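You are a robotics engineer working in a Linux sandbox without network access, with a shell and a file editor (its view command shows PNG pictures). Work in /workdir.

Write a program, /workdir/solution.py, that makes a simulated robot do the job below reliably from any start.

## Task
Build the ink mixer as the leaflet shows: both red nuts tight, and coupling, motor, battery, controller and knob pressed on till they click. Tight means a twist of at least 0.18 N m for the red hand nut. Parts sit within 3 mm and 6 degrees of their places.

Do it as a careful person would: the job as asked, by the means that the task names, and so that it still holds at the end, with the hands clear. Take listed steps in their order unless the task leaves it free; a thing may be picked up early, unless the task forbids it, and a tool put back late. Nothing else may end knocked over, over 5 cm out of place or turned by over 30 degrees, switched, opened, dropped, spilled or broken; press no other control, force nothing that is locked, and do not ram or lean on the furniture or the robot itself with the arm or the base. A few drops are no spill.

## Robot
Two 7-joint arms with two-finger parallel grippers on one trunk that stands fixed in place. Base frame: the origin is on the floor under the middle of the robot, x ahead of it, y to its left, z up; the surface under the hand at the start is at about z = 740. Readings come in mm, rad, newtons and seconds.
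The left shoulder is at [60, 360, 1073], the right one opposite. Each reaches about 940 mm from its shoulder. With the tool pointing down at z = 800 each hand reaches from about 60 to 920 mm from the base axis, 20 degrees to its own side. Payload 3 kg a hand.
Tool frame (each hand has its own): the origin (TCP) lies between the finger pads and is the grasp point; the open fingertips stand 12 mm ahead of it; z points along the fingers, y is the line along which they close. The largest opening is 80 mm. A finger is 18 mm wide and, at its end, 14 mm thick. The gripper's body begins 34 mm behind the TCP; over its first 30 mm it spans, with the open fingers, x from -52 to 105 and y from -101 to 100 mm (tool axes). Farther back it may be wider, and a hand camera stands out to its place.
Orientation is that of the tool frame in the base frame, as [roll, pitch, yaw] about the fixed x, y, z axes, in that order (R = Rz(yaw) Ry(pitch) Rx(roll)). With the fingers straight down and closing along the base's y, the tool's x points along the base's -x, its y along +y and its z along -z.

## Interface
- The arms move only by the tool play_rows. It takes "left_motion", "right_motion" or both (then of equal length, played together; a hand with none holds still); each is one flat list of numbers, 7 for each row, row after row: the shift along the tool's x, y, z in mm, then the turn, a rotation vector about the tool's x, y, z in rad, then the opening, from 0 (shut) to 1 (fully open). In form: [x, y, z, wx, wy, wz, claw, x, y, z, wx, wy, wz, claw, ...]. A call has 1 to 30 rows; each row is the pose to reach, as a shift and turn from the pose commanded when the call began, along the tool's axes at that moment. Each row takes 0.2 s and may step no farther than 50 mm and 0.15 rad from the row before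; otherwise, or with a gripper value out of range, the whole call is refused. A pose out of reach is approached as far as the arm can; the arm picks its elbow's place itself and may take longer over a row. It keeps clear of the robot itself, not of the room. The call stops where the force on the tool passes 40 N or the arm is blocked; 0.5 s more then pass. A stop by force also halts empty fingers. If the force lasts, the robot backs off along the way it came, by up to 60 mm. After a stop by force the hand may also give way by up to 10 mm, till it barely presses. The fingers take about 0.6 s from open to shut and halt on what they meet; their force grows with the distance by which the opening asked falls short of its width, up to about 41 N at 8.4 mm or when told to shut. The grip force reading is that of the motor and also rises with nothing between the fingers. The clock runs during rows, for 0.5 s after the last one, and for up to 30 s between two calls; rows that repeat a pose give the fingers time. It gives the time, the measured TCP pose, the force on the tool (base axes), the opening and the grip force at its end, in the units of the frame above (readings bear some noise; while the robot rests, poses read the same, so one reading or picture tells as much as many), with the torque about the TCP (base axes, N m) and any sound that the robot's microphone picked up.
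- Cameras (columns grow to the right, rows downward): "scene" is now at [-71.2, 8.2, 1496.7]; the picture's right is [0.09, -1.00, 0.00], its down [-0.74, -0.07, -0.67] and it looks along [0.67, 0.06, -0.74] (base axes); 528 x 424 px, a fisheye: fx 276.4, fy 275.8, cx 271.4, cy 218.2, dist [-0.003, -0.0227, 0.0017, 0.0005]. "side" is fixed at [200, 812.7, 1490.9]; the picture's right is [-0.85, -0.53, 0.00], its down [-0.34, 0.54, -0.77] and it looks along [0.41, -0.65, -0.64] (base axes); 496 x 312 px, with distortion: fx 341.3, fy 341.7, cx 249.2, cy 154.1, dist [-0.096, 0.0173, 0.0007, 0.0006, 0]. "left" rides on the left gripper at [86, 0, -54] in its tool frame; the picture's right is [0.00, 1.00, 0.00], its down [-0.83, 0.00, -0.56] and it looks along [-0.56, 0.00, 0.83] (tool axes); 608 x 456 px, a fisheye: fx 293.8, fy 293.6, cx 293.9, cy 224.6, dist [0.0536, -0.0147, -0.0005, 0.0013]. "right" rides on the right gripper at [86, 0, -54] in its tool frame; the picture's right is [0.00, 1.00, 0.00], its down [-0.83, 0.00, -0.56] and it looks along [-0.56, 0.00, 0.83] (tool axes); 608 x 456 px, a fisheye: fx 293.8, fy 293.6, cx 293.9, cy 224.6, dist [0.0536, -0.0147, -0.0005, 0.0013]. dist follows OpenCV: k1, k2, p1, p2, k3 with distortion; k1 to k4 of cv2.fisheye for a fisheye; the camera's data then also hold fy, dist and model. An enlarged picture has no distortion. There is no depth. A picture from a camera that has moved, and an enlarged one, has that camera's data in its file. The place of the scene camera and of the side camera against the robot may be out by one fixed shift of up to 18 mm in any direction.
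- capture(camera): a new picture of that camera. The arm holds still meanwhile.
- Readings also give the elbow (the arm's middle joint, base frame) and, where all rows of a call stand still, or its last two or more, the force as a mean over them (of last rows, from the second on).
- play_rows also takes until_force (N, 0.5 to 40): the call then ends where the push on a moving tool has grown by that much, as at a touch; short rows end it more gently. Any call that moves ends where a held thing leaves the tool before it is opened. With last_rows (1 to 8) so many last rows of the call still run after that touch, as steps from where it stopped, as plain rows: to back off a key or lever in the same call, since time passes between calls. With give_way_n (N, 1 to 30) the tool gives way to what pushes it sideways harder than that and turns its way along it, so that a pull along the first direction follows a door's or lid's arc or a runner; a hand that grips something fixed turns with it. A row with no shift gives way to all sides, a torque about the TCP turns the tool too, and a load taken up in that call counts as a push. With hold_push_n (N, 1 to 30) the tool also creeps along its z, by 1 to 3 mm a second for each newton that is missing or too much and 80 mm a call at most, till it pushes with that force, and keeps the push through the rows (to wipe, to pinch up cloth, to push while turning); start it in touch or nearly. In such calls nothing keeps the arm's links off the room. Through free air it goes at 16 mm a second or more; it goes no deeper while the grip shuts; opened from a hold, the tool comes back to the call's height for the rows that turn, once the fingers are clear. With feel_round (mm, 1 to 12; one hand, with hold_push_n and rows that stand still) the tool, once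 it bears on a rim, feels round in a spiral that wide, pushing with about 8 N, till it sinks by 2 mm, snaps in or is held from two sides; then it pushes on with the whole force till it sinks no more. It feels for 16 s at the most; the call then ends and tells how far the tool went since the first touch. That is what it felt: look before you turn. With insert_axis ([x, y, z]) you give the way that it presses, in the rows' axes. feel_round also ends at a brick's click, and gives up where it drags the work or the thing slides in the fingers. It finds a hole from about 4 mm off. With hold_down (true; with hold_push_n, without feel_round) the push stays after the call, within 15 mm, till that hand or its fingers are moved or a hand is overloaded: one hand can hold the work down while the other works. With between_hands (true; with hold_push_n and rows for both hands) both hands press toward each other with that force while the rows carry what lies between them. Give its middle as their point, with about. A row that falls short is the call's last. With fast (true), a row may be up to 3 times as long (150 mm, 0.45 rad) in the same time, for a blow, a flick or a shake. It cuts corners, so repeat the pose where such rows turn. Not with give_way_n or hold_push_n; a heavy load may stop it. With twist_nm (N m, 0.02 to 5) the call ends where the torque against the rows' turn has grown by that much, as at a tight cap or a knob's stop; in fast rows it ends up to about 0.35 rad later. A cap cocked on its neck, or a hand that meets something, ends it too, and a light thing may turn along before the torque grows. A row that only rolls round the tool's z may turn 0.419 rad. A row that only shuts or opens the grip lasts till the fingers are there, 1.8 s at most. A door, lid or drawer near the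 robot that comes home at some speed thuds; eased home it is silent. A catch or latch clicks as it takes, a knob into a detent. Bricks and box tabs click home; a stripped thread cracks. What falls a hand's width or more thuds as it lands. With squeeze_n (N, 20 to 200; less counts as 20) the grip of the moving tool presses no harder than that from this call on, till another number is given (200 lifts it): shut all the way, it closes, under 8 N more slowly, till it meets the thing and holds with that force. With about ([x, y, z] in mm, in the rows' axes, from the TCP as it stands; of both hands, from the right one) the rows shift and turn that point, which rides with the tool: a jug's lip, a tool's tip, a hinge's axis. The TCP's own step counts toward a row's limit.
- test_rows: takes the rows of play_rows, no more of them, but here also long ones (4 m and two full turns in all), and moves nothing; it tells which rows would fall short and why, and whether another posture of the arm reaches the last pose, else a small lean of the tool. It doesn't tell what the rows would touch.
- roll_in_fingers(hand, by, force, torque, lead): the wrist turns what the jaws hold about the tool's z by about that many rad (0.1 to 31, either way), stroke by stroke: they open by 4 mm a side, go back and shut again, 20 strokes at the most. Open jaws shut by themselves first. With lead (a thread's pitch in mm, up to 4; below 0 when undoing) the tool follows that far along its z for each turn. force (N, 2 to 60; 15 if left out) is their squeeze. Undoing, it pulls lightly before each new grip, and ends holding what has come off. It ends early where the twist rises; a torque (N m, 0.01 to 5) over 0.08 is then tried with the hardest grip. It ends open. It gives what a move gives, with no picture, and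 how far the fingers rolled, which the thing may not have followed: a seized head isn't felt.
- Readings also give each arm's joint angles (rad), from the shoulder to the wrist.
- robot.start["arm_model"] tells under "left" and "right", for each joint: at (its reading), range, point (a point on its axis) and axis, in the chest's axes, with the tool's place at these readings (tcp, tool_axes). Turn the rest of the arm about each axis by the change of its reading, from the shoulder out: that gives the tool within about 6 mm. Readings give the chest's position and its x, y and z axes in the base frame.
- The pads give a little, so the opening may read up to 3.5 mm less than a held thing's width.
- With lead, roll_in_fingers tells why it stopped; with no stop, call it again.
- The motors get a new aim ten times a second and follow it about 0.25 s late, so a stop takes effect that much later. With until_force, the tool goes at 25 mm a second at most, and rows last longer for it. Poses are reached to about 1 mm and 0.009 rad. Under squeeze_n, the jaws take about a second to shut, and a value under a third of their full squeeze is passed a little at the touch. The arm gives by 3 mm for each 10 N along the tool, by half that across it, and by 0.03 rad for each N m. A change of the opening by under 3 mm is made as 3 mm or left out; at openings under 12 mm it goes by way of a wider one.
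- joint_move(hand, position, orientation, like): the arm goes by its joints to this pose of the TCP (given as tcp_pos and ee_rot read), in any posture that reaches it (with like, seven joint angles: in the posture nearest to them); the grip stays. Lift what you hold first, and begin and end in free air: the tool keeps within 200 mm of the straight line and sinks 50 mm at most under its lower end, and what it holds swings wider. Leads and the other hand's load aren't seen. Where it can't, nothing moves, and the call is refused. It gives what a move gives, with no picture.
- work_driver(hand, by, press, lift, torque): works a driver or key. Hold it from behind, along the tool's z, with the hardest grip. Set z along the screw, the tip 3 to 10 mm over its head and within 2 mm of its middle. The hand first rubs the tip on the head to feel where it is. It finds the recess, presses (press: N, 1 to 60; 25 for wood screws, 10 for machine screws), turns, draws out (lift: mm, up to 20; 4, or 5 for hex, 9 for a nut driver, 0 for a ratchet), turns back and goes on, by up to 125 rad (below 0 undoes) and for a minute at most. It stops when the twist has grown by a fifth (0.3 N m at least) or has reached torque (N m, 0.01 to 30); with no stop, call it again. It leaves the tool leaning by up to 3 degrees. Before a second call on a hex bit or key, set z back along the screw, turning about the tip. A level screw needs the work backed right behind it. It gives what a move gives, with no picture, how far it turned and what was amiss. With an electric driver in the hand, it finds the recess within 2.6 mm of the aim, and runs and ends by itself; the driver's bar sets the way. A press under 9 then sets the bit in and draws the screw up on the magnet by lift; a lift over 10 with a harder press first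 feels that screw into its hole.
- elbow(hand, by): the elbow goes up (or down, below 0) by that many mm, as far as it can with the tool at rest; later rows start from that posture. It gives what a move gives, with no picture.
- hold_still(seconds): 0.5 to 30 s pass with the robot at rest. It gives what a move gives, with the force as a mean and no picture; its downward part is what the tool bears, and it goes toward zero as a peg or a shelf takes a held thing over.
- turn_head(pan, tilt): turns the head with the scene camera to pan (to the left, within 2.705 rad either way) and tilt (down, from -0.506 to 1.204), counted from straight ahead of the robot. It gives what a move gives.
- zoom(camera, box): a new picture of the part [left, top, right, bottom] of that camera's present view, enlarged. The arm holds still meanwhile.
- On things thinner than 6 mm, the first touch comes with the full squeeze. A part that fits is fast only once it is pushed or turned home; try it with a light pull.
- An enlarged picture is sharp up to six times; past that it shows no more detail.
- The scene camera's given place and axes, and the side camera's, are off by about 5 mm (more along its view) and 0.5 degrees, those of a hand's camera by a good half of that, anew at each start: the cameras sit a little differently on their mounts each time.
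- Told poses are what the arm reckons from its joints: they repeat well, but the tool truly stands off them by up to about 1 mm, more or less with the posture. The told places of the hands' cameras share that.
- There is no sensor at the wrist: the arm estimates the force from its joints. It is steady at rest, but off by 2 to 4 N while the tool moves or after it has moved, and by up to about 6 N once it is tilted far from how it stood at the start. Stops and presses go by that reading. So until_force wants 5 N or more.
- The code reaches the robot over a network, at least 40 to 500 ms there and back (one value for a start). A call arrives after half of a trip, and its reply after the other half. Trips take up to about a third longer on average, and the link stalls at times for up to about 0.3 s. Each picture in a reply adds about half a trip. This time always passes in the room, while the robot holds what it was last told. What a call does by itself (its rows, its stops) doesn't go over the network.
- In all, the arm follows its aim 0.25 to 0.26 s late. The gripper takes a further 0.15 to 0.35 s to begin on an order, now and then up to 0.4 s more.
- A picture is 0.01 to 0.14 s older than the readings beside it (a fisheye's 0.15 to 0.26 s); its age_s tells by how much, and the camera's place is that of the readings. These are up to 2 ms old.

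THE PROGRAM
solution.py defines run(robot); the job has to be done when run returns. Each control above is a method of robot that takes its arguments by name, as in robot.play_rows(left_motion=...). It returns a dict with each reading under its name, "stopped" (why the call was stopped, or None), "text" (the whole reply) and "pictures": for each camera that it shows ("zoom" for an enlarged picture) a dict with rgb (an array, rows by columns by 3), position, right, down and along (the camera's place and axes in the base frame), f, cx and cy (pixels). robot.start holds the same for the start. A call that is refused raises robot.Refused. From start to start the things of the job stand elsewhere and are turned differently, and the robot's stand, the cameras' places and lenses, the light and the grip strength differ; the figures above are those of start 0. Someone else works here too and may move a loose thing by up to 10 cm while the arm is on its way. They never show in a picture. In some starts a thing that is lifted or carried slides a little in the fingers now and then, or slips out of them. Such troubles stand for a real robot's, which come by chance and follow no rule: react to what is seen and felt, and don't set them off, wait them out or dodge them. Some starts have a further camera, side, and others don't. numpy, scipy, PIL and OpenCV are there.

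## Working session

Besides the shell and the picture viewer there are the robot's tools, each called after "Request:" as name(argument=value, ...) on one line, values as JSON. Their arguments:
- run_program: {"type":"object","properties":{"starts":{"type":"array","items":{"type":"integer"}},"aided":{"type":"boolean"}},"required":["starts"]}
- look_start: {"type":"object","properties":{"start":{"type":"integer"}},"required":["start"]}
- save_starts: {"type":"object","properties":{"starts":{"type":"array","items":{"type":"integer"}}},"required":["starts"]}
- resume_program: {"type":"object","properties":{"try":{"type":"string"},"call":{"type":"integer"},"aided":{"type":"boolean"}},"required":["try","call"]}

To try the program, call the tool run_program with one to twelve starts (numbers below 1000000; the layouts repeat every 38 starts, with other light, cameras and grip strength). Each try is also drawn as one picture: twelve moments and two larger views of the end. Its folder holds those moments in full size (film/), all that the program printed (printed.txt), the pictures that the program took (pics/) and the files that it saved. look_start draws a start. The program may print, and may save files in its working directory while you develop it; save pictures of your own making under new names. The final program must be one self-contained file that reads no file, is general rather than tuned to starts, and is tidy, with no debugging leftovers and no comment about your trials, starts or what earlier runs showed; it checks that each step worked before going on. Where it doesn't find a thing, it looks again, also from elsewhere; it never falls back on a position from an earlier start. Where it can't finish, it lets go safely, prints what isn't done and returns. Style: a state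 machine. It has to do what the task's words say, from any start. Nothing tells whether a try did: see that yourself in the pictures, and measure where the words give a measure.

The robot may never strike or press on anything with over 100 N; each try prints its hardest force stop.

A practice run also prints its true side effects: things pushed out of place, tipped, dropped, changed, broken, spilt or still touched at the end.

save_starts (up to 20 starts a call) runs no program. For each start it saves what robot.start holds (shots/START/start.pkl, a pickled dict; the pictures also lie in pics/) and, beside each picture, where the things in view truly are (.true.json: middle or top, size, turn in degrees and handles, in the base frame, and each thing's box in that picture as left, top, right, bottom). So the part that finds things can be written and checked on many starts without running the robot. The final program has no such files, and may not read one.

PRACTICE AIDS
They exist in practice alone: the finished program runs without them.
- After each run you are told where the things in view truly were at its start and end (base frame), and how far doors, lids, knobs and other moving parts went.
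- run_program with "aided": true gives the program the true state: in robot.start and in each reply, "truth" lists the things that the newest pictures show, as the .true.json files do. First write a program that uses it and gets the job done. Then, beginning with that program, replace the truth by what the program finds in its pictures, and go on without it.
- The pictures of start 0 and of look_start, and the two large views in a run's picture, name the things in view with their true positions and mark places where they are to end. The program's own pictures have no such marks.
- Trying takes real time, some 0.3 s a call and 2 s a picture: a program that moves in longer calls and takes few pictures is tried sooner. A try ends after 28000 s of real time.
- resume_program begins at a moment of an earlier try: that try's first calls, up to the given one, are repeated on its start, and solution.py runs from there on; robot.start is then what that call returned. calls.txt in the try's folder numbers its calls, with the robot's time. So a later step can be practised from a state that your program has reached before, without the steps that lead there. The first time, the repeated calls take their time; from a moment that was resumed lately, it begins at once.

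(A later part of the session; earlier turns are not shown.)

```bash
cd /workdir && cat src/40_plan*
```

```text
# ------------------------------------------------------------------ planning

PICK_GAP, RELEASE_GAP = 9.0, 5.0
RING, HOOK = np.array([HUB, 0, 28.0]), 14.0


def tilt_of(tools):
    """How far tools point from straight down, in degrees."""
    return np.degrees(np.arccos(np.clip(-tools[..., 2, 2], -1, 1)))


def tilt_cost(tools):
    return np.where(tilt_of(tools) < 66, (tilt_of(tools) / 25) ** 2, np.inf)


class Hold:
    """Tool poses in a part's frame that differ only by a turn about its axis, and their costs."""

    def __init__(self, grip, turns, grasps, costs):
        self.grip, self.turns, self.grasps, self.costs = grip, turns, grasps, costs


class Move:
    """A way to bring a part to a goal: the arm, the tool's pose in the part's frame and the grip."""

    def __init__(self, arm, grasp, grip, goal):
        self.arm, self.grasp, self.grip, self.goal = arm, grasp, grip, goal


class Planner:
    """Chooses grasps, free spots and viewpoints that the arms can reach and that touch nothing."""

    def __init__(self, bench, arms):
        self.bench, self.arms, self.failed = bench, arms, []

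    def holds(self, part, pitches, goal_lean):
        """The ways to hold a part as it lies, first those that are cheap there and at the goal."""
        holds = []
        for grip in GRIPS[part.name]:
            turns = grip.turns
            if len(turns) > 2 and abs(part.frame[2, 2]) < 0.995:
                turns = heading(np.cross(UP @ part.frame[:3, :3], UP)) + np.radians(np.arange(0, 360, 15))
            spins = np.array([shift(*grip.at) @ turn("z", angle) for angle in turns])
            low, high = grip.z
            line = np.outer(np.arange(low + 0.5, high), UP)
            for pitch in np.radians(pitches):
                for height in np.r_[np.arange(high + 6, high - 12, -2), np.arange(high - 16, low - 8, -5)]:
                    for back in (0, 3, 6, 9) if abs(np.sin(pitch)) > 0.3 else (0,):
                        grasp = tool_at((0, 0, height), 0, pitch) @ shift(z=-back)
                        x, _, z = local(grasp, line).T
                        bite = ((np.abs(x) < 8.5) & (z > -6) & (z < 12)).sum()
                        if bite < 6:
                            continue
                        tools = part.frame @ spins @ grasp
                        askew = np.abs(tools[:, 2, 1])
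                        costs = (0.3 * (min(len(line), 16) - min(bite, 16)) + 0.12 * back + tilt_cost(tools)
                                 + length((tools[:, :3, 3] - part.middle)[:, :2]) / 30
                                 + np.where(askew < (0.4 if abs(part.frame[2, 2]) > 0.8 else 0.15), 10 * askew ** 2, np.inf))
                        if np.isfinite(costs.min()):
                            holds.append(Hold(grip, turns, spins @ grasp, costs))
        return sorted(holds, key=lambda hold: hold.costs.min() + ((tilt_of(hold.grasps[0]) - goal_lean) / 30) ** 2)

    def crowding(self, tools, costs, opening, reliefs):
        """Adds a cost for how near the hand comes to things and to poses that failed; infinite where it would touch."""
        costs, points = costs.copy(), hand_skin(min(opening, WIDE))
        for failed in self.failed:
            change = inverse(failed) @ tools
            costs += 8 * np.exp(-(length(change[:, :3, 3]) / 60) ** 2 - (length(vector_of(change)) / 0.6) ** 2)
        for relief, cost in zip(reliefs, (np.inf, 1.5, 0.7)):
            some = np.isfinite(costs)
            if some.any():
                costs[some] += np.where(relief.room(tools[some], points) < 1.5, cost, 0)
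        return costs

    def pair(self, part, pitches, ends_for, goal_lean=0):
        """The cheapest move found. ends_for gives a hold's tool poses at the goal, with a cost for each grasp."""
        around = self.bench.relief(part)
        there = around.grown(2), around.grown(6), around.grown(12)
        here = self.bench.relief().grown(2), *there[1:]
        moves = []
        for hold in self.holds(part, pitches, goal_lean):
            if len(moves) >= 10 or any(total < hold.costs.min() + 1 for total, _ in moves):
                break
            ends, links = ends_for(hold)
            if not len(ends):
                continue
            tools = part.frame @ hold.grasps
            picks = self.crowding(tools, hold.costs, hold.grip.width + 2 * PICK_GAP, here)
            wanted = np.where(np.isfinite((picks[:, None] + links).min(0)), tilt_cost(ends), np.inf)
            puts = self.crowding(ends, wanted, hold.grip.width + 2 * RELEASE_GAP, there)
            for arm in self.arms if np.isfinite(puts.min()) else ():
                totals = arm.burden(tools, picks, here[0])[:, None] + links
                totals += arm.burden(ends, np.where(np.isfinite(totals.min(0)), puts, np.inf), there[0])
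                a, b = np.unravel_index(totals.argmin(), totals.shape)
                if np.isfinite(totals[a, b]):
                    moves.append((totals[a, b], Move(arm, hold.grasps[a], hold.grip, ends[b] @ inverse(hold.grasps[a]))))
        return min(moves, key=lambda each: each[0], default=(0, None))[1]

    def to_seat(self, step, seat):
        """A move that takes a step's part straight to its seat, or None."""
        part = step.part

        def ends_for(hold):
            ends = shift(z=step.drop) @ seat @ hold.grasps
            roll = wrap(heading(ends[:, :3, 0]) - heading((part.frame @ hold.grasps)[:, :3, 0])[:, None])
            same = np.abs(wrap(hold.turns - hold.turns[:, None], part.kind.period)) < 0.01 if part.kind.period > 3 else True
            return ends, np.where(same, 0.1 * np.abs(roll), np.inf)

        if lean(part.frame) > (0.15 if step.finish == "screw" else 0.6):
            return None
        return self.pair(part, (0,) if step.finish == "screw" else (0, -8, 8, -15, 15, -22, 22, -30, 30), ends_for)

    def to_free_spot(self, part, seat, shun=None):
        """A move that stands a part up within reach of its seat, or None.

        One that is upside down is first laid down; one that lies badly is first laid elsewhere.
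        """
        spots, prices = self.free_spots(part, seat, shun)
        now, shares = lean(part.frame), np.linspace(0, 1, 4)

        def ends_for(hold):
            grasp = hold.grasps[hold.costs.argmin()]
            hand = place(grasp, hand_skin(hold.grip.width))
            for share, angle in zip(shares, leans):
                frame = min((pose(rotation=rotation_of(a * grasp[:3, 1])) for a in (angle, -angle)), key=lambda f: tilt_of(f @ grasp))
                lowest = place(frame, part.shape.points)[:, 2].min()
                if tilt_of(frame @ grasp) < 66 and place(frame, hand)[:, 2].min() > lowest + 1.5:
                    goals = spots @ shift(*-place(frame, part.shape.centre)[:2], -lowest) @ frame
                    outward = unit((goals[:, :3, 3] - self.nearest(goals[0, :3, 3]).shoulder) * (1, 1, 0))
                    costs = prices + 4 * share ** 2 + 4 * (angle > 1) * np.abs(dot(goals[:, :3, 2], outward))
                    return goals @ grasp, np.tile(costs, (len(hold.turns), 1))
            return [], None

        tries = [np.radians(90 + 28 * shares) if now > 2.2 else part.kind.righting * shares]
        if 0.6 < now <= 2.2:
            tries += [np.pi - tries[0]] * part.kind.reversible + [[now]]
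        for leans in tries if len(spots) else ():
            move = self.pair(part, range(-180, 180, 6) if now > 0.6 else range(-36, 37, 6), ends_for, np.degrees(leans[0]))
            if move:
                return move
        return None

    def press_point(self, part):
        """An arm and its tool pose, if there is one, with the fingertips on a part's top."""
        tools = np.array([tool_at(part.middle, yaw) for yaw in np.radians(range(0, 360, 10))])
        tools[:, 2, 3] -= self.bench.relief().room(tools, hand_skin(HOOK))
        around = self.bench.relief(part)
        costs = self.crowding(shift(z=-4) @ tools, np.zeros(len(tools)), HOOK, [around.grown(margin) for margin in (0, 4, 8)])
        costs = np.array([arm.burden(tools, costs, around) for arm in self.arms])
        side, best = np.unravel_index(costs.argmin(), costs.shape)
        return self.arms[side], tools[best] if np.isfinite(costs.min()) else None

    def nearest(self, point):
        return min(self.arms, key=lambda arm: arm.span(point))

    def stand_route(self):
        """An arm and its tool poses that slide the stand, hooked by its ring, within reach of both arms."""
        stand, middle = self.bench.stand, self.bench.stand.frame[:3, 3]
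        ring = place(stand.frame, RING)
        tools = np.array([tool_at(ring, yaw, pitch) for yaw in np.radians(range(0, 360, 5)) for pitch in np.radians(range(-15, 16, 5))])
        relief = self.bench.relief()
        costs = self.crowding(tools, tilt_cost(tools), HOOK, [Relief(relief.grown(margin).heights - 10) for margin in (2, 8, 13)])
        arm = self.nearest(middle)
        costs = arm.burden(tools, costs, relief)
        if np.isinf(costs.min()):
            return None
        tool, relief = tools[costs.argmin()], self.bench.relief(stand)
        offsets = np.moveaxis(np.mgrid[-300:41:10, -250:251:10, :1][..., 0], 0, -1).astype(float)
        bare = (relief.heights < TABLE + 2) & self.bench.top
        gaps = Relief(Relief.CELL * cv2.distanceTransform(bare.astype(np.uint8), cv2.DIST_L2, 3))
        gaps = gaps.at(offsets[:, :, None] + stand.points[stand.shape.points[:, 2] < 1]).min(-1)
        steps = np.where(length(offsets) < 1, 0, np.inf).astype(np.float32)
        rooms = relief.grown(10).room(np.array([pose(each) @ tool for each in offsets.reshape(-1, 3)]), hand_skin(WIDE))
        free = (gaps >= min(14, gaps[steps == 0][0] - 1)) & (rooms.reshape(gaps.shape) > 5) | (steps == 0)
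        for _ in range(40):
            steps = np.where(free, np.minimum(steps, cv2.erode(steps, np.ones((3, 3), np.uint8)) + 1), np.inf).astype(np.float32)
        costs = steps / 15 + np.maximum(530 - (middle + offsets)[..., 0], 0) / 25
        costs += sum(np.maximum(each.span(middle + offsets) - 680, 0) / 25 for each in self.arms)
        for part in self.bench.parts:
            if part.frame is not None:
                costs += np.maximum(190 - length((middle + offsets - part.middle)[..., :2]), 0) ** 2 / 1500
        route = [np.unravel_index(costs.argmin(), costs.shape)]
        while steps[route[-1]]:
            before = (steps == steps[route[-1]] - 1) & (length(offsets - offsets[route[-1]]) < 15)
            route.append(np.unravel_index(np.where(before, length(offsets), np.inf).argmin(), costs.shape))
        return (arm, [pose(offsets[cell]) @ tool for cell in route[::-1]]) if len(route) > 3 else None

    def free_spots(self, part, seat, shun):
        """Level places with room round them, at several yaws, and their costs."""
        relief = self.bench.relief(part)
        step = cv2.morphologyEx(relief.heights, cv2.MORPH_GRADIENT, np.ones((3, 3), np.uint8)) > 3
        even, room = (Relief(Relief.CELL * cv2.distanceTransform((free & self.bench.top).astype(np.uint8), cv2.DIST_L2, 3))
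                      for free in (~step & (relief.heights < BOARD + 2), relief.heights < BOARD + 2))
        spots = Relief.grid(20).reshape(-1, 3)
        spots[:, 2] = relief.at(spots)
        reach = length(part.shape.points[:, :2] - part.shape.centre[:2]).max()
        fitters = [arm for arm in self.arms if arm.span(seat[:3, 3]) < 780] or [self.nearest(seat[:3, 3])]
        spans = np.min([arm.span(spots) for arm in fitters], 0)
        costs = (length(spots - part.middle) / 400 + np.abs(spans - 540) / 150
                 + np.maximum(reach + 100 - room.at(spots), 0) / 25)
        costs[(even.at(spots) < reach + 14) | (spans > 740) | (length(spots - part.middle) < 50)] = np.inf
        if shun is not None:
            costs[length(spots - shun) < 170] = np.inf
        frames, prices = [], []
        while len(frames) < 96 and np.isfinite(costs.min()):
            spot = spots[costs.argmin()]
            frames += [pose(spot) @ turn("z", yaw) for yaw in np.radians(range(0, 360, 30))]
            prices += [costs.min()] * 12
            costs[length(spots - spot) < 70] = np.inf
        return np.array(frames), np.array(prices)

    def viewpoint(self, arm, point, points, earlier, distance, without=()):
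        """A tool pose from which some points are well seen, from another side than in earlier pictures."""
        tools = np.array([arm.viewpoint(point, distance + more, yaw, pitch) for more in (0, 35, 75, 130)
                          for pitch in (-0.15, 0.15) for yaw in np.radians(range(0, 360, 20))])
        eyes = (tools @ arm.eye)[:, :3, 3]
        sights = unit(eyes - point)
        costs = length(eyes - point) / 60 + sights[:, 2] + length(tools[:, :3, 3] - arm.tool[:3, 3]) / 400
        for picture in earlier:
            costs += 4 * np.exp(-(length(sights - unit(picture.eye - point)) / 0.7) ** 2)
        relief = self.bench.relief()
        costs = self.crowding(shift(z=-10) @ tools, costs, WIDE, [relief.grown(12)])
        some = points[::1 + len(points) // 40]
        for shape, frame in self.bench.others(*without):
            if length(place(frame, shape.centre) - point) < shape.radius + 150:
                costs += [4 * shape.hides(local(frame, some), local(frame, eye), -1).mean() for eye in eyes]
        costs = arm.burden(tools, costs, relief)
        return tools[costs.argmin()] if np.isfinite(costs.min()) else None
```

```bash
cd /workdir && cat src/50_job*
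```

```text
# ------------------------------------------------------------------ the job

class Builder:
    """The job as a state machine: each state does one thing and returns the next state."""

    def __init__(self, robot):
        self.link, self.steps = Link(robot), leaflet()
        self.bench = Bench([step.part for step in self.steps])
        self.planner = Planner(self.bench, [Arm(self.link, side) for side in ("left", "right")])
        self.scout = Scout(self.bench, self.planner)
        self.step = self.part = self.move = self.arm = self.hold = self.origin = None
        self.staging, self.reviewed, self.tries = False, False, Counter()

    def run(self):
        state = self.survey
        while state:
            state = state()

    def again(self, state, limit, otherwise=None):
        """A state once more, as long as this step has tries left for it."""
        self.tries[state.__name__] += 1
        return state if self.tries[state.__name__] <= limit else otherwise or self.give_up

    def seat(self, step, on="stand"):
        """The upright pose of a step's part on the stand, or on one of the parts before it."""
        thing, origin = next(((s.part, s.seat) for s in self.steps if s.name == on), (self.bench.stand, 0))
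        keyed = thing if thing.kind.period > 6 else self.bench.stand
        return pose(place(thing.frame, step.seat - origin)) @ turn("z", heading(keyed.frame[:3, 0]))

    def done(self, step):
        """Whether a step's part was last seen in its place, and is fast there if it has to be."""
        seat, part = self.seat(step, step.socket), step.part
        error = local(seat, part.middle) - part.shape.centre
        askew = part.kind.angle(part.frame, seat) if part.kind.period > 3 else lean(part.frame)
        return length(error[:2]) < 2.6 and abs(error[2]) < 2.2 and askew < 0.09 and (step.fast or step.finish == "leave")

    # -------------------------------------------------------------- getting ready

    def survey(self):
        count = self.tries["survey"]
        if not self.bench.read_survey(self.scout.survey((-40 * count, 50 * count))):
            return self.again(self.survey, 2)
        return self.draw_stand

    def draw_stand(self):
        """Slides the stand to where both arms reach it, with the fingers hooked in its ring."""
        route, stand = self.planner.stand_route(), self.bench.stand
        if route is None:
            return self.tune_cameras
        arm, tools = route
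        self.scout.call_up(arm)
        arm.travel(shift(z=120) @ tools[0], self.bench.relief(), opening=HOOK)
        seen = self.bench.track_mixer([arm.zoom(stand.points, 0)])
        if seen and arm.misses(shift(z=120) @ tools[0]) < 6:
            hook = pose(place(stand.frame, RING), tools[0][:3, :3])
            if arm.move(shift(z=40) @ hook, pace=0.7) and arm.move(hook, until_force=10):
                arm.jaws(HOOK + 16)
                before = arm.tool
                arm.play([tool @ inverse(tools[0]) @ before for tool in tools[1:] + tools[-1:] * 2])
                self.bench.shift_mixer(pose((arm.tool - before)[:3, 3] * (1, 1, 0)))
                arm.jaws(HOOK)
            arm.lift(hook[2, 3] + 120 - arm.tool[2, 3], rest=2)
            seen = self.bench.track_mixer([arm.zoom(stand.points, 0)], reaches=(10, 5, 2, 1))
        if not seen and not self.scout.find_mixer():
            return self.give_up
        if length(place(stand.frame, RING) - tools[-1][:3, 3]) < 30:
            return self.tune_cameras
        self.planner.failed.append(tools[0])
        return self.again(self.draw_stand, 2, self.tune_cameras)

    def tune_cameras(self):
        if self.scout.tune_cameras():
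            return self.next_step
        return self.again(self.draw_stand, 4) if self.scout.find_mixer() else self.give_up

    def next_step(self):
        self.listen()
        left = [step for step in self.steps if not step.part.fitted] or [step for step in self.steps if step.shaken]
        if not left:
            return self.finish if self.reviewed else self.review
        self.step, self.part, self.tries, self.planner.failed = left[0], left[0].part, Counter(), []
        return self.press_home if self.part.fitted else self.locate

    # -------------------------------------------------------------- fetching a part

    def locate(self):
        if self.part.frame is None or not self.scout.locate(self.part):
            return self.again(self.search, 8)
        if self.part is self.step.part and self.done(self.step):
            self.part.fitted = True
            return self.next_step
        return self.again(self.plan, 14)

    def search(self):
        """Looks round the part's last place, and if that is no help, over the whole table."""
        part, count = self.part, self.tries["search"]
        if part.frame is None or count % 3 == 0:
            pictures = self.scout.survey((-25 * (count % 4), 40 * (count % 3 - 1)))
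        else:
            pictures = self.scout.look_round(part)
        if count == 5:
            part.not_at = []
        self.bench.review(part, pictures)
        return self.locate

    def plan(self):
        part, wanted, seat = self.part, self.step.part, self.seat(self.step, self.step.socket)
        self.move = self.planner.to_seat(self.step, seat) if part is wanted else None
        self.staging = self.move is None
        if self.staging:
            self.move = self.planner.to_free_spot(part, seat, None if part is wanted else wanted.middle)
        return self.pick if self.move else self.again(self.make_room, 3)

    def make_room(self):
        """Turns to a loose neighbour of a part that can't be taken, to lay it elsewhere."""
        wanted = self.step.part
        near = [part for part in self.bench.things(wanted, self.part, *self.bench.mixer, *self.bench.fixtures)
                if length(part.middle - wanted.middle) < 90 + part.shape.radius]
        self.part = min(near, key=lambda part: length(part.middle - wanted.middle), default=wanted)
        return self.locate

    def pick(self):
        part, move = self.part, self.move
        self.arm = arm = move.arm
        self.scout.call_up(arm)
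        opening = move.grip.width + 2 * PICK_GAP
        if not arm.travel(shift(z=40) @ part.frame @ move.grasp, self.bench.relief(), opening=opening):
            return self.pick_failed
        seen = fit(part.shape, part.frame, [arm.zoom(part.points)], (3, 1.5, 0.8), (5, 5, 0.3, 0.003, 0.003, 0.02),
                   self.bench.others(part))
        if seen.share < 0.4:
            return self.pick_failed
        part.frame = self.origin = seen.frame
        grasp = part.frame @ move.grasp
        if not (arm.move(shift(z=12) @ grasp, until_force=10) and arm.move(grasp, rest=1, until_force=10)):
            return self.pick_failed
        error = inverse(arm.tool) @ grasp
        arm.jaws(0, squeeze_n=200)
        if abs(arm.width - move.grip.width + 1) > 3.5:
            arm.jaws(opening)
            return self.pick_failed
        self.hold = shift(error[0, 3], 0, error[2, 3]) @ turn("y", vector_of(error)[1]) @ inverse(move.grasp)
        if self.step.finish == "screw" and length((part.frame - self.seat(self.step))[:2, 3]) < 4:
            return self.unscrew
        arm.lift(20, pace=0.5)
        return self.set_down if self.staging else self.carry

    def pick_failed(self):
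        self.planner.failed.append(self.part.frame @ self.move.grasp)
        self.arm.lift(40, pace=0.5)
        self.tries["pick"] += 1
        return self.locate if self.tries["pick"] % 2 else self.again(self.search, 8)

    def unscrew(self):
        """Takes a nut that sits badly off its post again."""
        for _ in range(5):
            if self.link.call("roll_in_fingers", hand=self.arm.side, by=-31, lead=-LEAD, force=40)["stopped"]:
                break
        self.arm.jaws(0)
        return self.carry if self.arm.lift(20, pace=0.1, until_force=15) else self.release

    # -------------------------------------------------------------- carrying a part

    @property
    def holding(self):
        return self.arm.width > self.move.grip.width / 2

    def tool_for(self, frame):
        return frame @ inverse(self.hold)

    def bring(self, frame):
        """Carries the held part to a pose in free air. Tells whether it got there."""
        load = place(self.hold, self.part.shape.points)
        return self.arm.travel(self.tool_for(frame), self.bench.relief(self.part), load) and self.holding

    def measure_hold(self, picture):
        """Refits the part in the fingers, where it may have slid or swung. Tells whether it was seen there."""
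        tool, fits = self.arm.tool, []
        for slide in (0, 5, 10, 16):
            for angle in (0, -0.2, 0.2):
                seen = fit(self.part.shape, shift(z=-slide) @ tool @ turn("y", angle) @ self.hold, [picture], (4, 2, 1, 0.7),
                           (1.5, 0.15, 1.5, 0.004, 0.03, 0.004), axes=tool[:3, :3])
                fits.append((seen.evidence - (3 + 0.02 * seen.extent) * bool(slide or angle), seen))
        seen = max(fits, key=lambda each: each[0])[1]
        if seen.share > 0.35:
            self.hold = inverse(tool) @ seen.frame
        self.part.frame = tool @ self.hold
        return seen.share > 0.35

    def let_go(self):
        self.part.frame = self.arm.tool @ self.hold
        self.arm.jaws(self.move.grip.width + 2 * RELEASE_GAP)
        self.hold = None
        self.arm.lift(30, pace=0.5)

    def lay(self, goal):
        """Lays the held part down by feel. Tells whether it could."""
        arm = self.arm
        if not self.bring(shift(z=25) @ goal):
            return False
        self.measure_hold(arm.zoom(place(arm.tool @ self.hold, self.part.shape.points)))
        if arm.move(self.tool_for(shift(z=5) @ goal), until_force=8):
            arm.move(self.tool_for(shift(z=-4) @ goal), pace=0.05, until_force=5)
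        self.let_go()
        self.part.frame = goal
        return True

    def set_down(self):
        if not self.lay(self.move.goal):
            return self.put_back
        self.part = self.step.part
        return self.locate

    def put_back(self):
        """Gives up this hold: the part goes back to where it lay, unless it has slipped out."""
        if self.holding:
            self.planner.failed.append(self.move.goal @ self.move.grasp)
            if self.lay(self.origin):
                return self.locate
        return self.again(self.put_back, 6) if self.holding else self.dropped

    def dropped(self):
        below = self.arm.tool[:3, 3]
        self.part.frame, self.hold = shift(*below[:2], self.bench.relief(self.part).at(below)), None
        return self.again(self.search, 8)

    # -------------------------------------------------------------- fitting a part

    def goal(self, on):
        """The step's seat on a thing, turned as the held part will come."""
        seat, period = self.seat(self.step, on), self.part.kind.period
        spin = heading((inverse(seat) @ self.move.goal)[:3, 0])
        return seat @ turn("z", period * round(spin / period) if period > 3 else spin)

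    def rim(self):
        """How far above its seat the part can first touch something."""
        return -self.bench.relief(self.part).grown(4).room(self.goal(self.step.guide)[None], self.part.shape.skin)[0]

    def carry(self):
        """Brings the part over its place and measures both in one picture."""
        arm, part, step = self.arm, self.part, self.step
        heights = [self.rim() + 14]
        if step.seat[2] + heights[0] < 90:
            heights.insert(0, 135 - step.seat[2])
        for height in heights:
            if not self.bring(shift(z=height) @ self.goal(step.guide)):
                return self.put_back
            held = place(arm.tool @ self.hold, part.shape.points)
            picture = arm.zoom(np.vstack([held, held - 40 * UP]), 25)
            if not self.measure_hold(picture):
                return self.put_back
            if not self.bench.track_mixer([picture], [(part.shape, part.frame)]):
                return self.find_mixer
        return self.insert

    def find_mixer(self):
        if self.hold is not None and not self.lay(self.origin):
            return self.put_back
        return self.again(self.locate, 6) if self.scout.find_mixer() else self.give_up

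    def lower(self, goal, slack):
        """Lowers the part to a goal, feeling for the way where it catches. Tells whether it got there."""
        arm = self.arm
        for feels_left in (2, 1, 0):
            arm.move(self.tool_for(shift(z=-1) @ goal), until_force=7)
            if (arm.tool @ self.hold - goal)[2, 3] < slack:
                return True
            if not feels_left or not self.holding:
                return False
            arm.push(10, feel_round=4)
            goal = shift(*(arm.tool @ self.hold - goal)[:2, 3]) @ goal

    def insert(self):
        arm, step, rim = self.arm, self.step, self.rim()
        entry = self.goal(step.guide)
        slack = dict(leave=3 + step.drop, screw=rim - 1.5, press=rim - 2)[step.finish]
        self.listen()
        step.fast = False
        arm.move(self.tool_for(shift(z=rim + 4) @ entry), pace=0.1, rest=1, until_force=10)
        entered = step.guide == step.socket or self.lower(shift(z=rim - 14) @ entry, 3)
        if entered and self.lower(self.goal(step.socket), slack):
            return dict(leave=self.release, screw=self.screw, press=self.press)[step.finish]
        if not self.holding:
            return self.release
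        arm.lift(max(rim + 10 - (arm.tool @ self.hold - entry)[2, 3], 10), pace=0.2)
        self.tries["insert"] += 1
        return self.carry if self.tries["insert"] % 3 else self.put_back

    def screw(self):
        """Turns the nut till the twist tells that it is tight. The pads slip at about the first twist asked for."""
        for torque in (0.3, 0.3, 0.3, 0.29, 0.26, 0.23):
            stopped = self.link.call("roll_in_fingers", hand=self.arm.side, by=31, lead=LEAD, torque=torque)["stopped"]
            self.step.fast = "torque" in (stopped or "")
            if self.step.fast:
                break
        return self.release

    def listen(self, step=None):
        """Takes in the sounds heard so far: a click is a step's own, a pop may have been any pressed part."""
        for sound in self.link.sounds:
            if step:
                step.fast = sound != "pop"
            for each in self.steps:
                each.shaken |= sound == "pop" and each.finish == "press" and each.part.fitted
        self.link.sounds = []

    def bear_down(self):
        """Presses straight down till the part clicks, the second time harder."""
        for force in (30, 35):
            self.arm.lift(-24, pace=0.03, until_force=force)
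            self.listen(self.step)
            if self.step.fast:
                break

    def press(self):
        self.bear_down()
        return self.release

    def release(self):
        self.let_go()
        self.part.frame = self.goal(self.step.socket)
        return self.check

    def check(self):
        step, part = self.step, self.part
        found = self.scout.inspect(self.arm, part)
        if found is None:
            return self.again(self.check, 3) if self.scout.find_mixer() else self.give_up
        if found.share < 0.4:
            part.fitted = False
            return self.locate
        part.frame, off = found.frame, (found.frame - self.seat(step, step.socket))[:3, 3]
        part.fitted = self.done(step)
        if part.fitted:
            return self.next_step
        if step.finish != "screw" and length(off[:2]) < 3 and off[2] < 10 and lean(part.frame) < 0.15:
            return self.again(self.press_home, 2, self.locate)
        return self.locate

    def press_home(self):
        """Presses on a part from above with the fingertips: lightly, unless it has to click."""
        self.step.shaken = False
        self.arm, tool = self.planner.press_point(self.part)
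        if tool is None:
            return self.next_step if self.part.fitted else self.locate
        self.scout.call_up(self.arm)
        if self.arm.travel(shift(z=8) @ tool, self.bench.relief(), opening=HOOK):
            self.arm.lift(-16, pace=0.1, until_force=8)
            if self.step.finish == "press":
                self.bear_down()
            self.arm.lift(30, pace=0.5)
        return self.check

    # -------------------------------------------------------------- ending

    def review(self):
        """Looks over the finished mixer. A part on top that isn't seen in its place is looked at again."""
        self.reviewed, motor = True, next(step.part for step in self.steps if step.name == "motor")
        pictures = self.scout.tour(self.planner.nearest(motor.middle), motor, 3, 200, 60)
        self.bench.track_mixer(pictures)
        for step in self.steps:
            if step.finish != "leave" and step.name != "coupling":
                part = step.part
                seen = appraise(part.kind, part.frame, pictures, self.bench.others(part), reaches=(2, 1))
                part.fitted = seen.views < 0.8 or seen.share > 0.4 and length((seen.frame - part.frame)[:3, 3]) < 2.5
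        return self.next_step

    def give_up(self):
        if self.hold is not None and self.holding:
            self.lay(self.origin)
        print("Not done:", ", ".join(step.name for step in self.steps if not step.part.fitted))
        return self.finish

    def finish(self):
        self.scout.call_up(None)
        return None


def run(robot):
    Builder(robot).run()
```

```bash
cd /workdir && cat src/45_scout* src/30_arm*
```

```text
# ------------------------------------------------------------------ looking

class Scout:
    """Takes the hand cameras round the bench, one arm at a time, and notes what they show."""

    VIEWS = dict(left=((550, 400, 0), (600, 580, -90), (720, 620, -90), (800, 550, -135), (700, 300, -90), (750, 150, 45)),
                 right=((550, -150, 0), (600, -300, 90), (720, -300, 90), (800, -300, -45), (650, -50, -90), (650, 100, 135)))

    def __init__(self, bench, planner):
        self.bench, self.planner, self.arms = bench, planner, planner.arms

    def park(self, arm):
        home = tool_at((420, 480 * arm.out, 1080))
        if arm.misses(home) > 20:
            arm.travel(home, self.bench.relief())

    def call_up(self, arm):
        """Gives an arm the table to itself."""
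        for other in self.arms:
            if other is not arm:
                self.park(other)

    def survey(self, aside=(0, 0)):
        """Wide pictures of the whole table."""
        pictures = []
        for arm in self.arms:
            self.call_up(arm)
            arm.opening = WIDE
            for x, y, yaw in self.VIEWS[arm.side]:
                arm.travel(tool_at((x + aside[0], y + aside[1], TABLE + 240), np.radians(yaw), 0.25), self.bench.relief())
                pictures.append(arm.look())
        return pictures

    def visit(self, arm, thing, earlier, distance):
        """Brings a camera to a new side of a thing."""
        self.call_up(arm)
        view = self.planner.viewpoint(arm, thing.middle, thing.points, earlier, distance, (thing,))
        if view is None:
            return False
        if not arm.travel(view, self.bench.relief(), opening=WIDE):
            self.planner.failed.append(view)
        return arm.misses(view) < 40

    def tour(self, arm, thing, count, distance, margin=None):
        """Pictures of a thing from several sides: enlarged with a margin, or wide without one."""
        pictures = []
        for _ in range(count + 1):
            if len(pictures) < count and self.visit(arm, thing, pictures, distance):
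                pictures.append(arm.look() if margin is None else arm.zoom(thing.points, margin))
        return pictures

    def look_round(self, thing):
        """Wide pictures of the place round where a thing was."""
        return self.tour(self.planner.nearest(thing.middle), thing, 4, 240)

    def tune_cameras(self):
        """Calibrates both cameras closely on the stand. Tells whether it was where it was thought to be."""
        bench = self.bench
        pictures = [picture for arm in self.arms[::-1] for picture in self.tour(arm, bench.stand, 3, 170, 0)]
        if not bench.track_mixer(pictures):
            return False
        bench.shift_mixer(calibrate(bench.group, bench.stand.frame, pictures, (3, 1.5, 1, 0.7)) @ inverse(bench.stand.frame))
        return True

    def find_mixer(self):
        return self.bench.find_mixer(self.look_round(self.bench.stand)) or self.bench.find_mixer(self.survey())

    def locate(self, part):
        """Looks closely at a loose part till it is clear how it lies. Tells whether it is there."""
        arm, pictures, best = self.planner.nearest(part.middle), [], Fit(None)
        for _ in range(4):
            if self.visit(arm, part, pictures, 110 + part.shape.radius):
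                pictures.append(arm.zoom(part.points, 22))
            if len(pictures) > 1:
                best, rival = self.bench.recognise(part, pictures)
                if best.score < 0.24:
                    part.not_at.append(part.middle)
                    return False
                part.frame = best.frame
                if best.score > 0.36 and best.evidence - rival.evidence > 8 + 0.15 * best.evidence:
                    break
        if best.score > 0.33:
            part.not_at = []
        return best.score > 0.33

    def inspect(self, arm, part):
        """Looks from two sides at the mixer round a part. Gives the part's fit, or None if the mixer isn't there."""
        pictures = self.tour(arm, part, 2, 120 + part.shape.radius, 40)
        if not self.bench.track_mixer(pictures, [(part.shape, part.frame)] * (not part.fitted)):
            return None
        return max((appraise(part.kind, shift(z=height) @ part.frame, pictures, self.bench.others(part), reaches=(4, 2, 1.2, 0.7))
                    for height in (0, 5, 10)), key=lambda each: each.evidence)

# ------------------------------------------------------------------ arms

DOWN = pose(rotation=np.diag([-1.0, 1.0, -1.0]))
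WIDE = 80.0


def tool_at(position, yaw=0.0, pitch=0.0):
    """A tool pose pointing down, turned by yaw and then pitched about its closing line."""
    return pose(position) @ turn("z", yaw) @ DOWN @ turn("y", pitch)


class Linkage:
    """The kinematics of one arm, for many postures at a time."""

    def __init__(self, model, chest):
        self.axes = np.array(model["axis"]) @ chest[:3, :3].T
        self.points = place(chest, np.array(model["point"]))
        self.rest = np.array(model["at"])
        self.low, self.high = np.array(model["range"]).T
        self.tool = chest @ pose(model["tcp"], Rotation.from_matrix(np.array(model["tool_axes"]).T).as_matrix())
        self.skews = np.cross(np.eye(3)[None], unit(self.axes)[:, None])

    def forward(self, joints):
        """The tool's poses, and the joints' axes and points."""
        rotation, origin = np.tile(np.eye(3), (len(joints), 1, 1)), np.zeros((len(joints), 3))
        axes, points = [], []
        for axis, point, skew, angle in zip(self.axes, self.points, self.skews, (joints - self.rest).T):
            axes.append(rotation @ axis)
            points.append(rotation @ point + origin)
            angle = angle[:, None, None]
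            rotation = rotation @ (np.eye(3) + np.sin(angle) * skew + (1 - np.cos(angle)) * (skew @ skew))
            origin = points[-1] - rotation @ point
        tools = np.tile(np.eye(4), (len(joints), 1, 1))
        tools[:, :3, :3], tools[:, :3, 3] = rotation, origin
        return tools @ self.tool, np.stack(axes, 1), np.stack(points, 1)

    def solve(self, targets, seed=None, rounds=30):
        """Elbow-up postures for tool poses, and by how many mm each misses."""
        if seed is None:
            bearing = heading(targets[:, :3, 3] - self.points[0]) * self.axes[0, 2]
            seed = np.tile((0, 0.4, 0, 1.9, 0, 0.9, 0), (len(targets), 1)) + np.outer(bearing, np.eye(7)[0])
            x = np.einsum("nij,ni->nj", self.forward(seed)[0][:, :3, :3], targets[:, :3, 0])
            seed[:, 6] += heading(x) * self.roll_sign
        joints = np.broadcast_to(seed, (len(targets), 7)).copy()
        middle, half = (self.high + self.low) / 2, (self.high - self.low) / 2
        for _ in range(rounds):
            tools, axes, points = self.forward(joints)
            error = np.c_[(targets[:, :3, 3] - tools[:, :3, 3]) / 300, vector_of(targets[:, :3, :3] @ tools[:, :3, :3].transpose(0, 2, 1))]
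            jacobian = np.concatenate([np.cross(axes, tools[:, None, :3, 3] - points) / 300, axes], 2)
            ease = -0.3 * ((joints - middle) / half) ** 7 * (1, 1, 1, 0, 1, 1, 0) - 0.1 * joints * (0, 0, 1, 0, 0.3, 0, 0)
            wanted = error - np.einsum("nji,nj->ni", jacobian, ease)
            gram = jacobian.transpose(0, 2, 1) @ jacobian + 1e-3 * np.eye(6)
            step = ease + (jacobian @ np.linalg.solve(gram, wanted[..., None]))[..., 0]
            joints += step * np.minimum(1, 0.4 / (np.abs(step).max(1, keepdims=True) + 1e-9))
            joints[:, :6] = np.clip(joints[:, :6], self.low[:6] + 0.05, self.high[:6] - 0.05)
        joints[:, 6] = middle[6] + wrap(joints[:, 6] - middle[6])
        return joints, 300 * length(error)

    def balls(self, joints):
        """The centres of balls, BALL mm in radius, that fill the wrist and the forearm."""
        _, axes, points = self.forward(joints)
        wrist, across = points[:, 5], axes[:, 5]
        return np.stack([wrist + along * (points[:, 3] - wrist) + aside * across
                         for along, width in ((0, 65), (0.25, 65), (0.5, 45), (0.75, 45), (1, 60)) for aside in (-width, width)], 1)

    @property
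    def roll_sign(self):
        return np.sign(dot(self.axes[6], self.tool[:3, 2]))


class Link:
    """The line to the robot. Keeps the newest readings and the sounds heard."""

    def __init__(self, robot):
        self.robot, self.reply, self.sounds = robot, robot.start, []

    def call(self, control, **arguments):
        try:
            self.reply = {**self.reply, **getattr(self.robot, control)(**arguments)}
        except self.robot.Refused as refusal:
            self.reply = {**self.reply, "stopped": "refused", "text": str(refusal)}
        for line in self.reply["text"].lower().splitlines():
            if line.startswith("heard"):
                self.sounds += re.findall("snap|click|pop", line)
        return self.reply


class Arm:
    """One arm with its gripper and camera."""

    def __init__(self, link, side):
        start = link.reply
        self.link, self.side = link, side
        self.out = 1 if side == "left" else -1
        self.linkage = Linkage(start["arm_model"][side], pose(start["chest position"], np.array(start["chest axes"]).T))
        self.shoulder = self.linkage.points[1]
        self.opening = WIDE
        self.camera, self.lens = Camera(), start["pictures"][side]
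        self.eye = inverse(self.tool) @ Picture(self.lens, self.camera).told

    def reading(self, name):
        return np.array(self.link.reply[f"{self.side}_{name}"], float)

    @property
    def tool(self):
        return pose(self.reading("tcp_pos"), Rotation.from_euler("xyz", self.reading("ee_rot")).as_matrix())

    @property
    def width(self):
        return float(self.reading("gripper_width"))

    def span(self, points):
        """How far points are from the shoulder, seen from above."""
        return length((points - self.shoulder)[..., :2])

    def burden(self, tools, costs, relief):
        """Adds to costs how awkward tool poses are; infinite where the arm has no reach or room to spare."""
        linkage, targets = self.linkage, tools.copy()
        targets[:, :3, 3] += 14 * unit((tools[:, :3, 3] - self.shoulder) * (1, 1, 0)) + 15 * UP
        wrist = self.span(targets[:, :3, 3] - 210 * targets[:, :3, 2])
        strain, near = np.full(len(tools), np.inf), np.flatnonzero((wrist < 850) & np.isfinite(costs))
        if len(near):
            joints, miss = linkage.solve(targets[near])
            used = np.abs(2 * joints - linkage.high - linkage.low) / (linkage.high - linkage.low)
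            room = relief.ball_room(linkage.balls(joints)) - 15
            strain[near] = np.where((miss < 1) & (used[:, 6] < 0.93) & (room > 5),
                                    2 * (used[:, 4:] ** 8).sum(1) + (np.maximum(wrist[near] - 680, 0) / 100) ** 2
                                    + np.maximum(60 - room, 0) / 20, np.inf)
        return costs + strain

    def play(self, frames, **options):
        """Plays tool poses as rows. Tells whether they ran to their end."""
        for first in range(0, len(frames), 30):
            steps = inverse(self.tool) @ np.array(frames[first:first + 30])
            rows = np.c_[steps[:, :3, 3], vector_of(steps), np.full(len(steps), self.opening / WIDE)]
            if self.link.call("play_rows", **{f"{self.side}_motion": rows.ravel().tolist()}, **options)["stopped"]:
                return False
        return True

    def path(self, start, target, pace=1.0):
        """Eased poses on a straight line, rolling the way that the wrist allows."""
        tilt = vector_of(swing(start[:3, 2], target[:3, 2]))
        roll = heading((rotation_of(tilt) @ start[:3, :3]).T @ target[:3, 0])
        way = target[:3, 3] - start[:3, 3]
        if abs(roll) > 0.3:
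            wrist = self.linkage.solve(np.array([start, target]))[0][:, 6]
            now = self.reading("joint angles")[6]
            wrist[0] = now + wrap(wrist[0] - now)
            roll += 2 * np.pi * round((self.linkage.roll_sign * (wrist[1] - wrist[0]) - roll) / (2 * np.pi))
        cruise = max(length(way) / 36, np.hypot(length(tilt), roll) / 0.115) / pace
        speeds = np.ones(1) if cruise < 0.3 else np.r_[0.5, np.ones(int(cruise)), 0.5]
        return [pose(start[:3, 3] + s * way, rotation_of(s * tilt) @ start[:3, :3]) @ turn("z", s * roll)
                for s in np.cumsum(speeds) / speeds.sum()]

    def move(self, target, pace=1.0, rest=0, **options):
        return self.play(self.path(self.tool, target, pace) + [target] * rest, **options)

    def travel(self, target, relief, load=None, opening=None):
        """Goes up, across above everything on the way, and down. Tells whether it got there.

        load are points in the tool's frame. A new opening is made once the hand is up.
        """
        opening = self.opening if opening is None else min(opening, WIDE)
        start, points = self.tool, hand_skin(max(self.width, opening))
        points = points if load is None else np.vstack([points, load])
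        route = np.array([start] + self.path(start, target, 3 / 8))
        room = np.minimum(relief.grown(14).room(route, points),
                          relief.ball_room(self.linkage.balls(self.linkage.solve(route)[0])) - 20)
        level = (route[:, 2, 3] - room).max() + 12
        if load is None and length(target[:2, 3] - start[:2, 3]) > 220:
            level = max(level, TABLE + 165)
        up, over = (shift(z=max(level - end[2, 3], 0)) @ end for end in (start, target))
        rise, descends, rest = self.path(start, up), level > target[2, 3], [target] * 2
        if opening != self.opening and room[0] < 0:
            if not self.play(rise):
                return False
            rise = []
        self.opening = opening
        if not self.play(rise + self.path(up, over) + ([] if descends else rest)):
            return False
        if self.raise_elbow() or descends:
            return self.play(self.path(self.tool, target) + rest) and self.misses(target) < 6
        return self.misses(target) < 6

    def raise_elbow(self):
        """Lifts an elbow that has wandered down. Tells whether it had."""
        sag = self.linkage.forward(self.linkage.solve(self.tool[None])[0])[2][0, 3, 2] - self.reading("elbow")[2]
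        if sag > 25:
            self.link.call("elbow", hand=self.side, by=float(sag))
        return sag > 25

    def misses(self, target):
        error = inverse(target) @ self.tool
        return length(error[:3, 3]) + 100 * length(vector_of(error))

    def lift(self, height, **options):
        return self.move(shift(z=height) @ self.tool, **options)

    def push(self, force, rows=3, **options):
        """Pushes straight down with a force."""
        self.play([self.tool] * rows, hold_push_n=force, insert_axis=(-self.tool[2, :3]).tolist(), **options)

    def jaws(self, opening, **options):
        self.opening = float(np.clip(opening, 0, WIDE))
        self.play([self.tool] * 2, **options)

    def blinds(self):
        """The fingers and the palm, as things that hide others."""
        finger = shift(y=self.width / 2)
        return [(FINGER, self.tool @ finger), (FINGER, self.tool @ turn("z", np.pi) @ finger), (PALM, self.tool)]

    def look(self):
        data = self.link.call("capture", camera=self.side)["pictures"][self.side]
        return Picture(data, self.camera, self.blinds())

    def zoom(self, points, margin=10.0):
        """An enlarged picture of the place round some points."""
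        view = Picture(self.lens, self.camera)
        view.told = self.tool @ self.eye
        pixels = view.pixels(points)
        size = np.array(view.rgb.shape[1::-1])
        middle = ((pixels.min(0) + pixels.max(0)) / 2).clip(40, size - 40)
        half = np.clip(np.ptp(pixels, axis=0).max() / 2 + margin * view.scale(points.mean(0)), size[0] / 12, 200)
        box = np.r_[np.maximum(middle - half, 0), np.minimum(middle + half, size)]
        data = self.link.call("zoom", camera=self.side, box=box.tolist())["pictures"]["zoom"]
        return Picture(data, self.camera, self.blinds())

    def viewpoint(self, point, distance, yaw, pitch=0.0):
        """The tool pose that has a point a little above the middle of the camera's view."""
        tool = tool_at((0, 0, 0), yaw, pitch)
        return pose(point - place(tool @ self.eye, distance * np.array([0, -0.12, 1]))) @ tool
```

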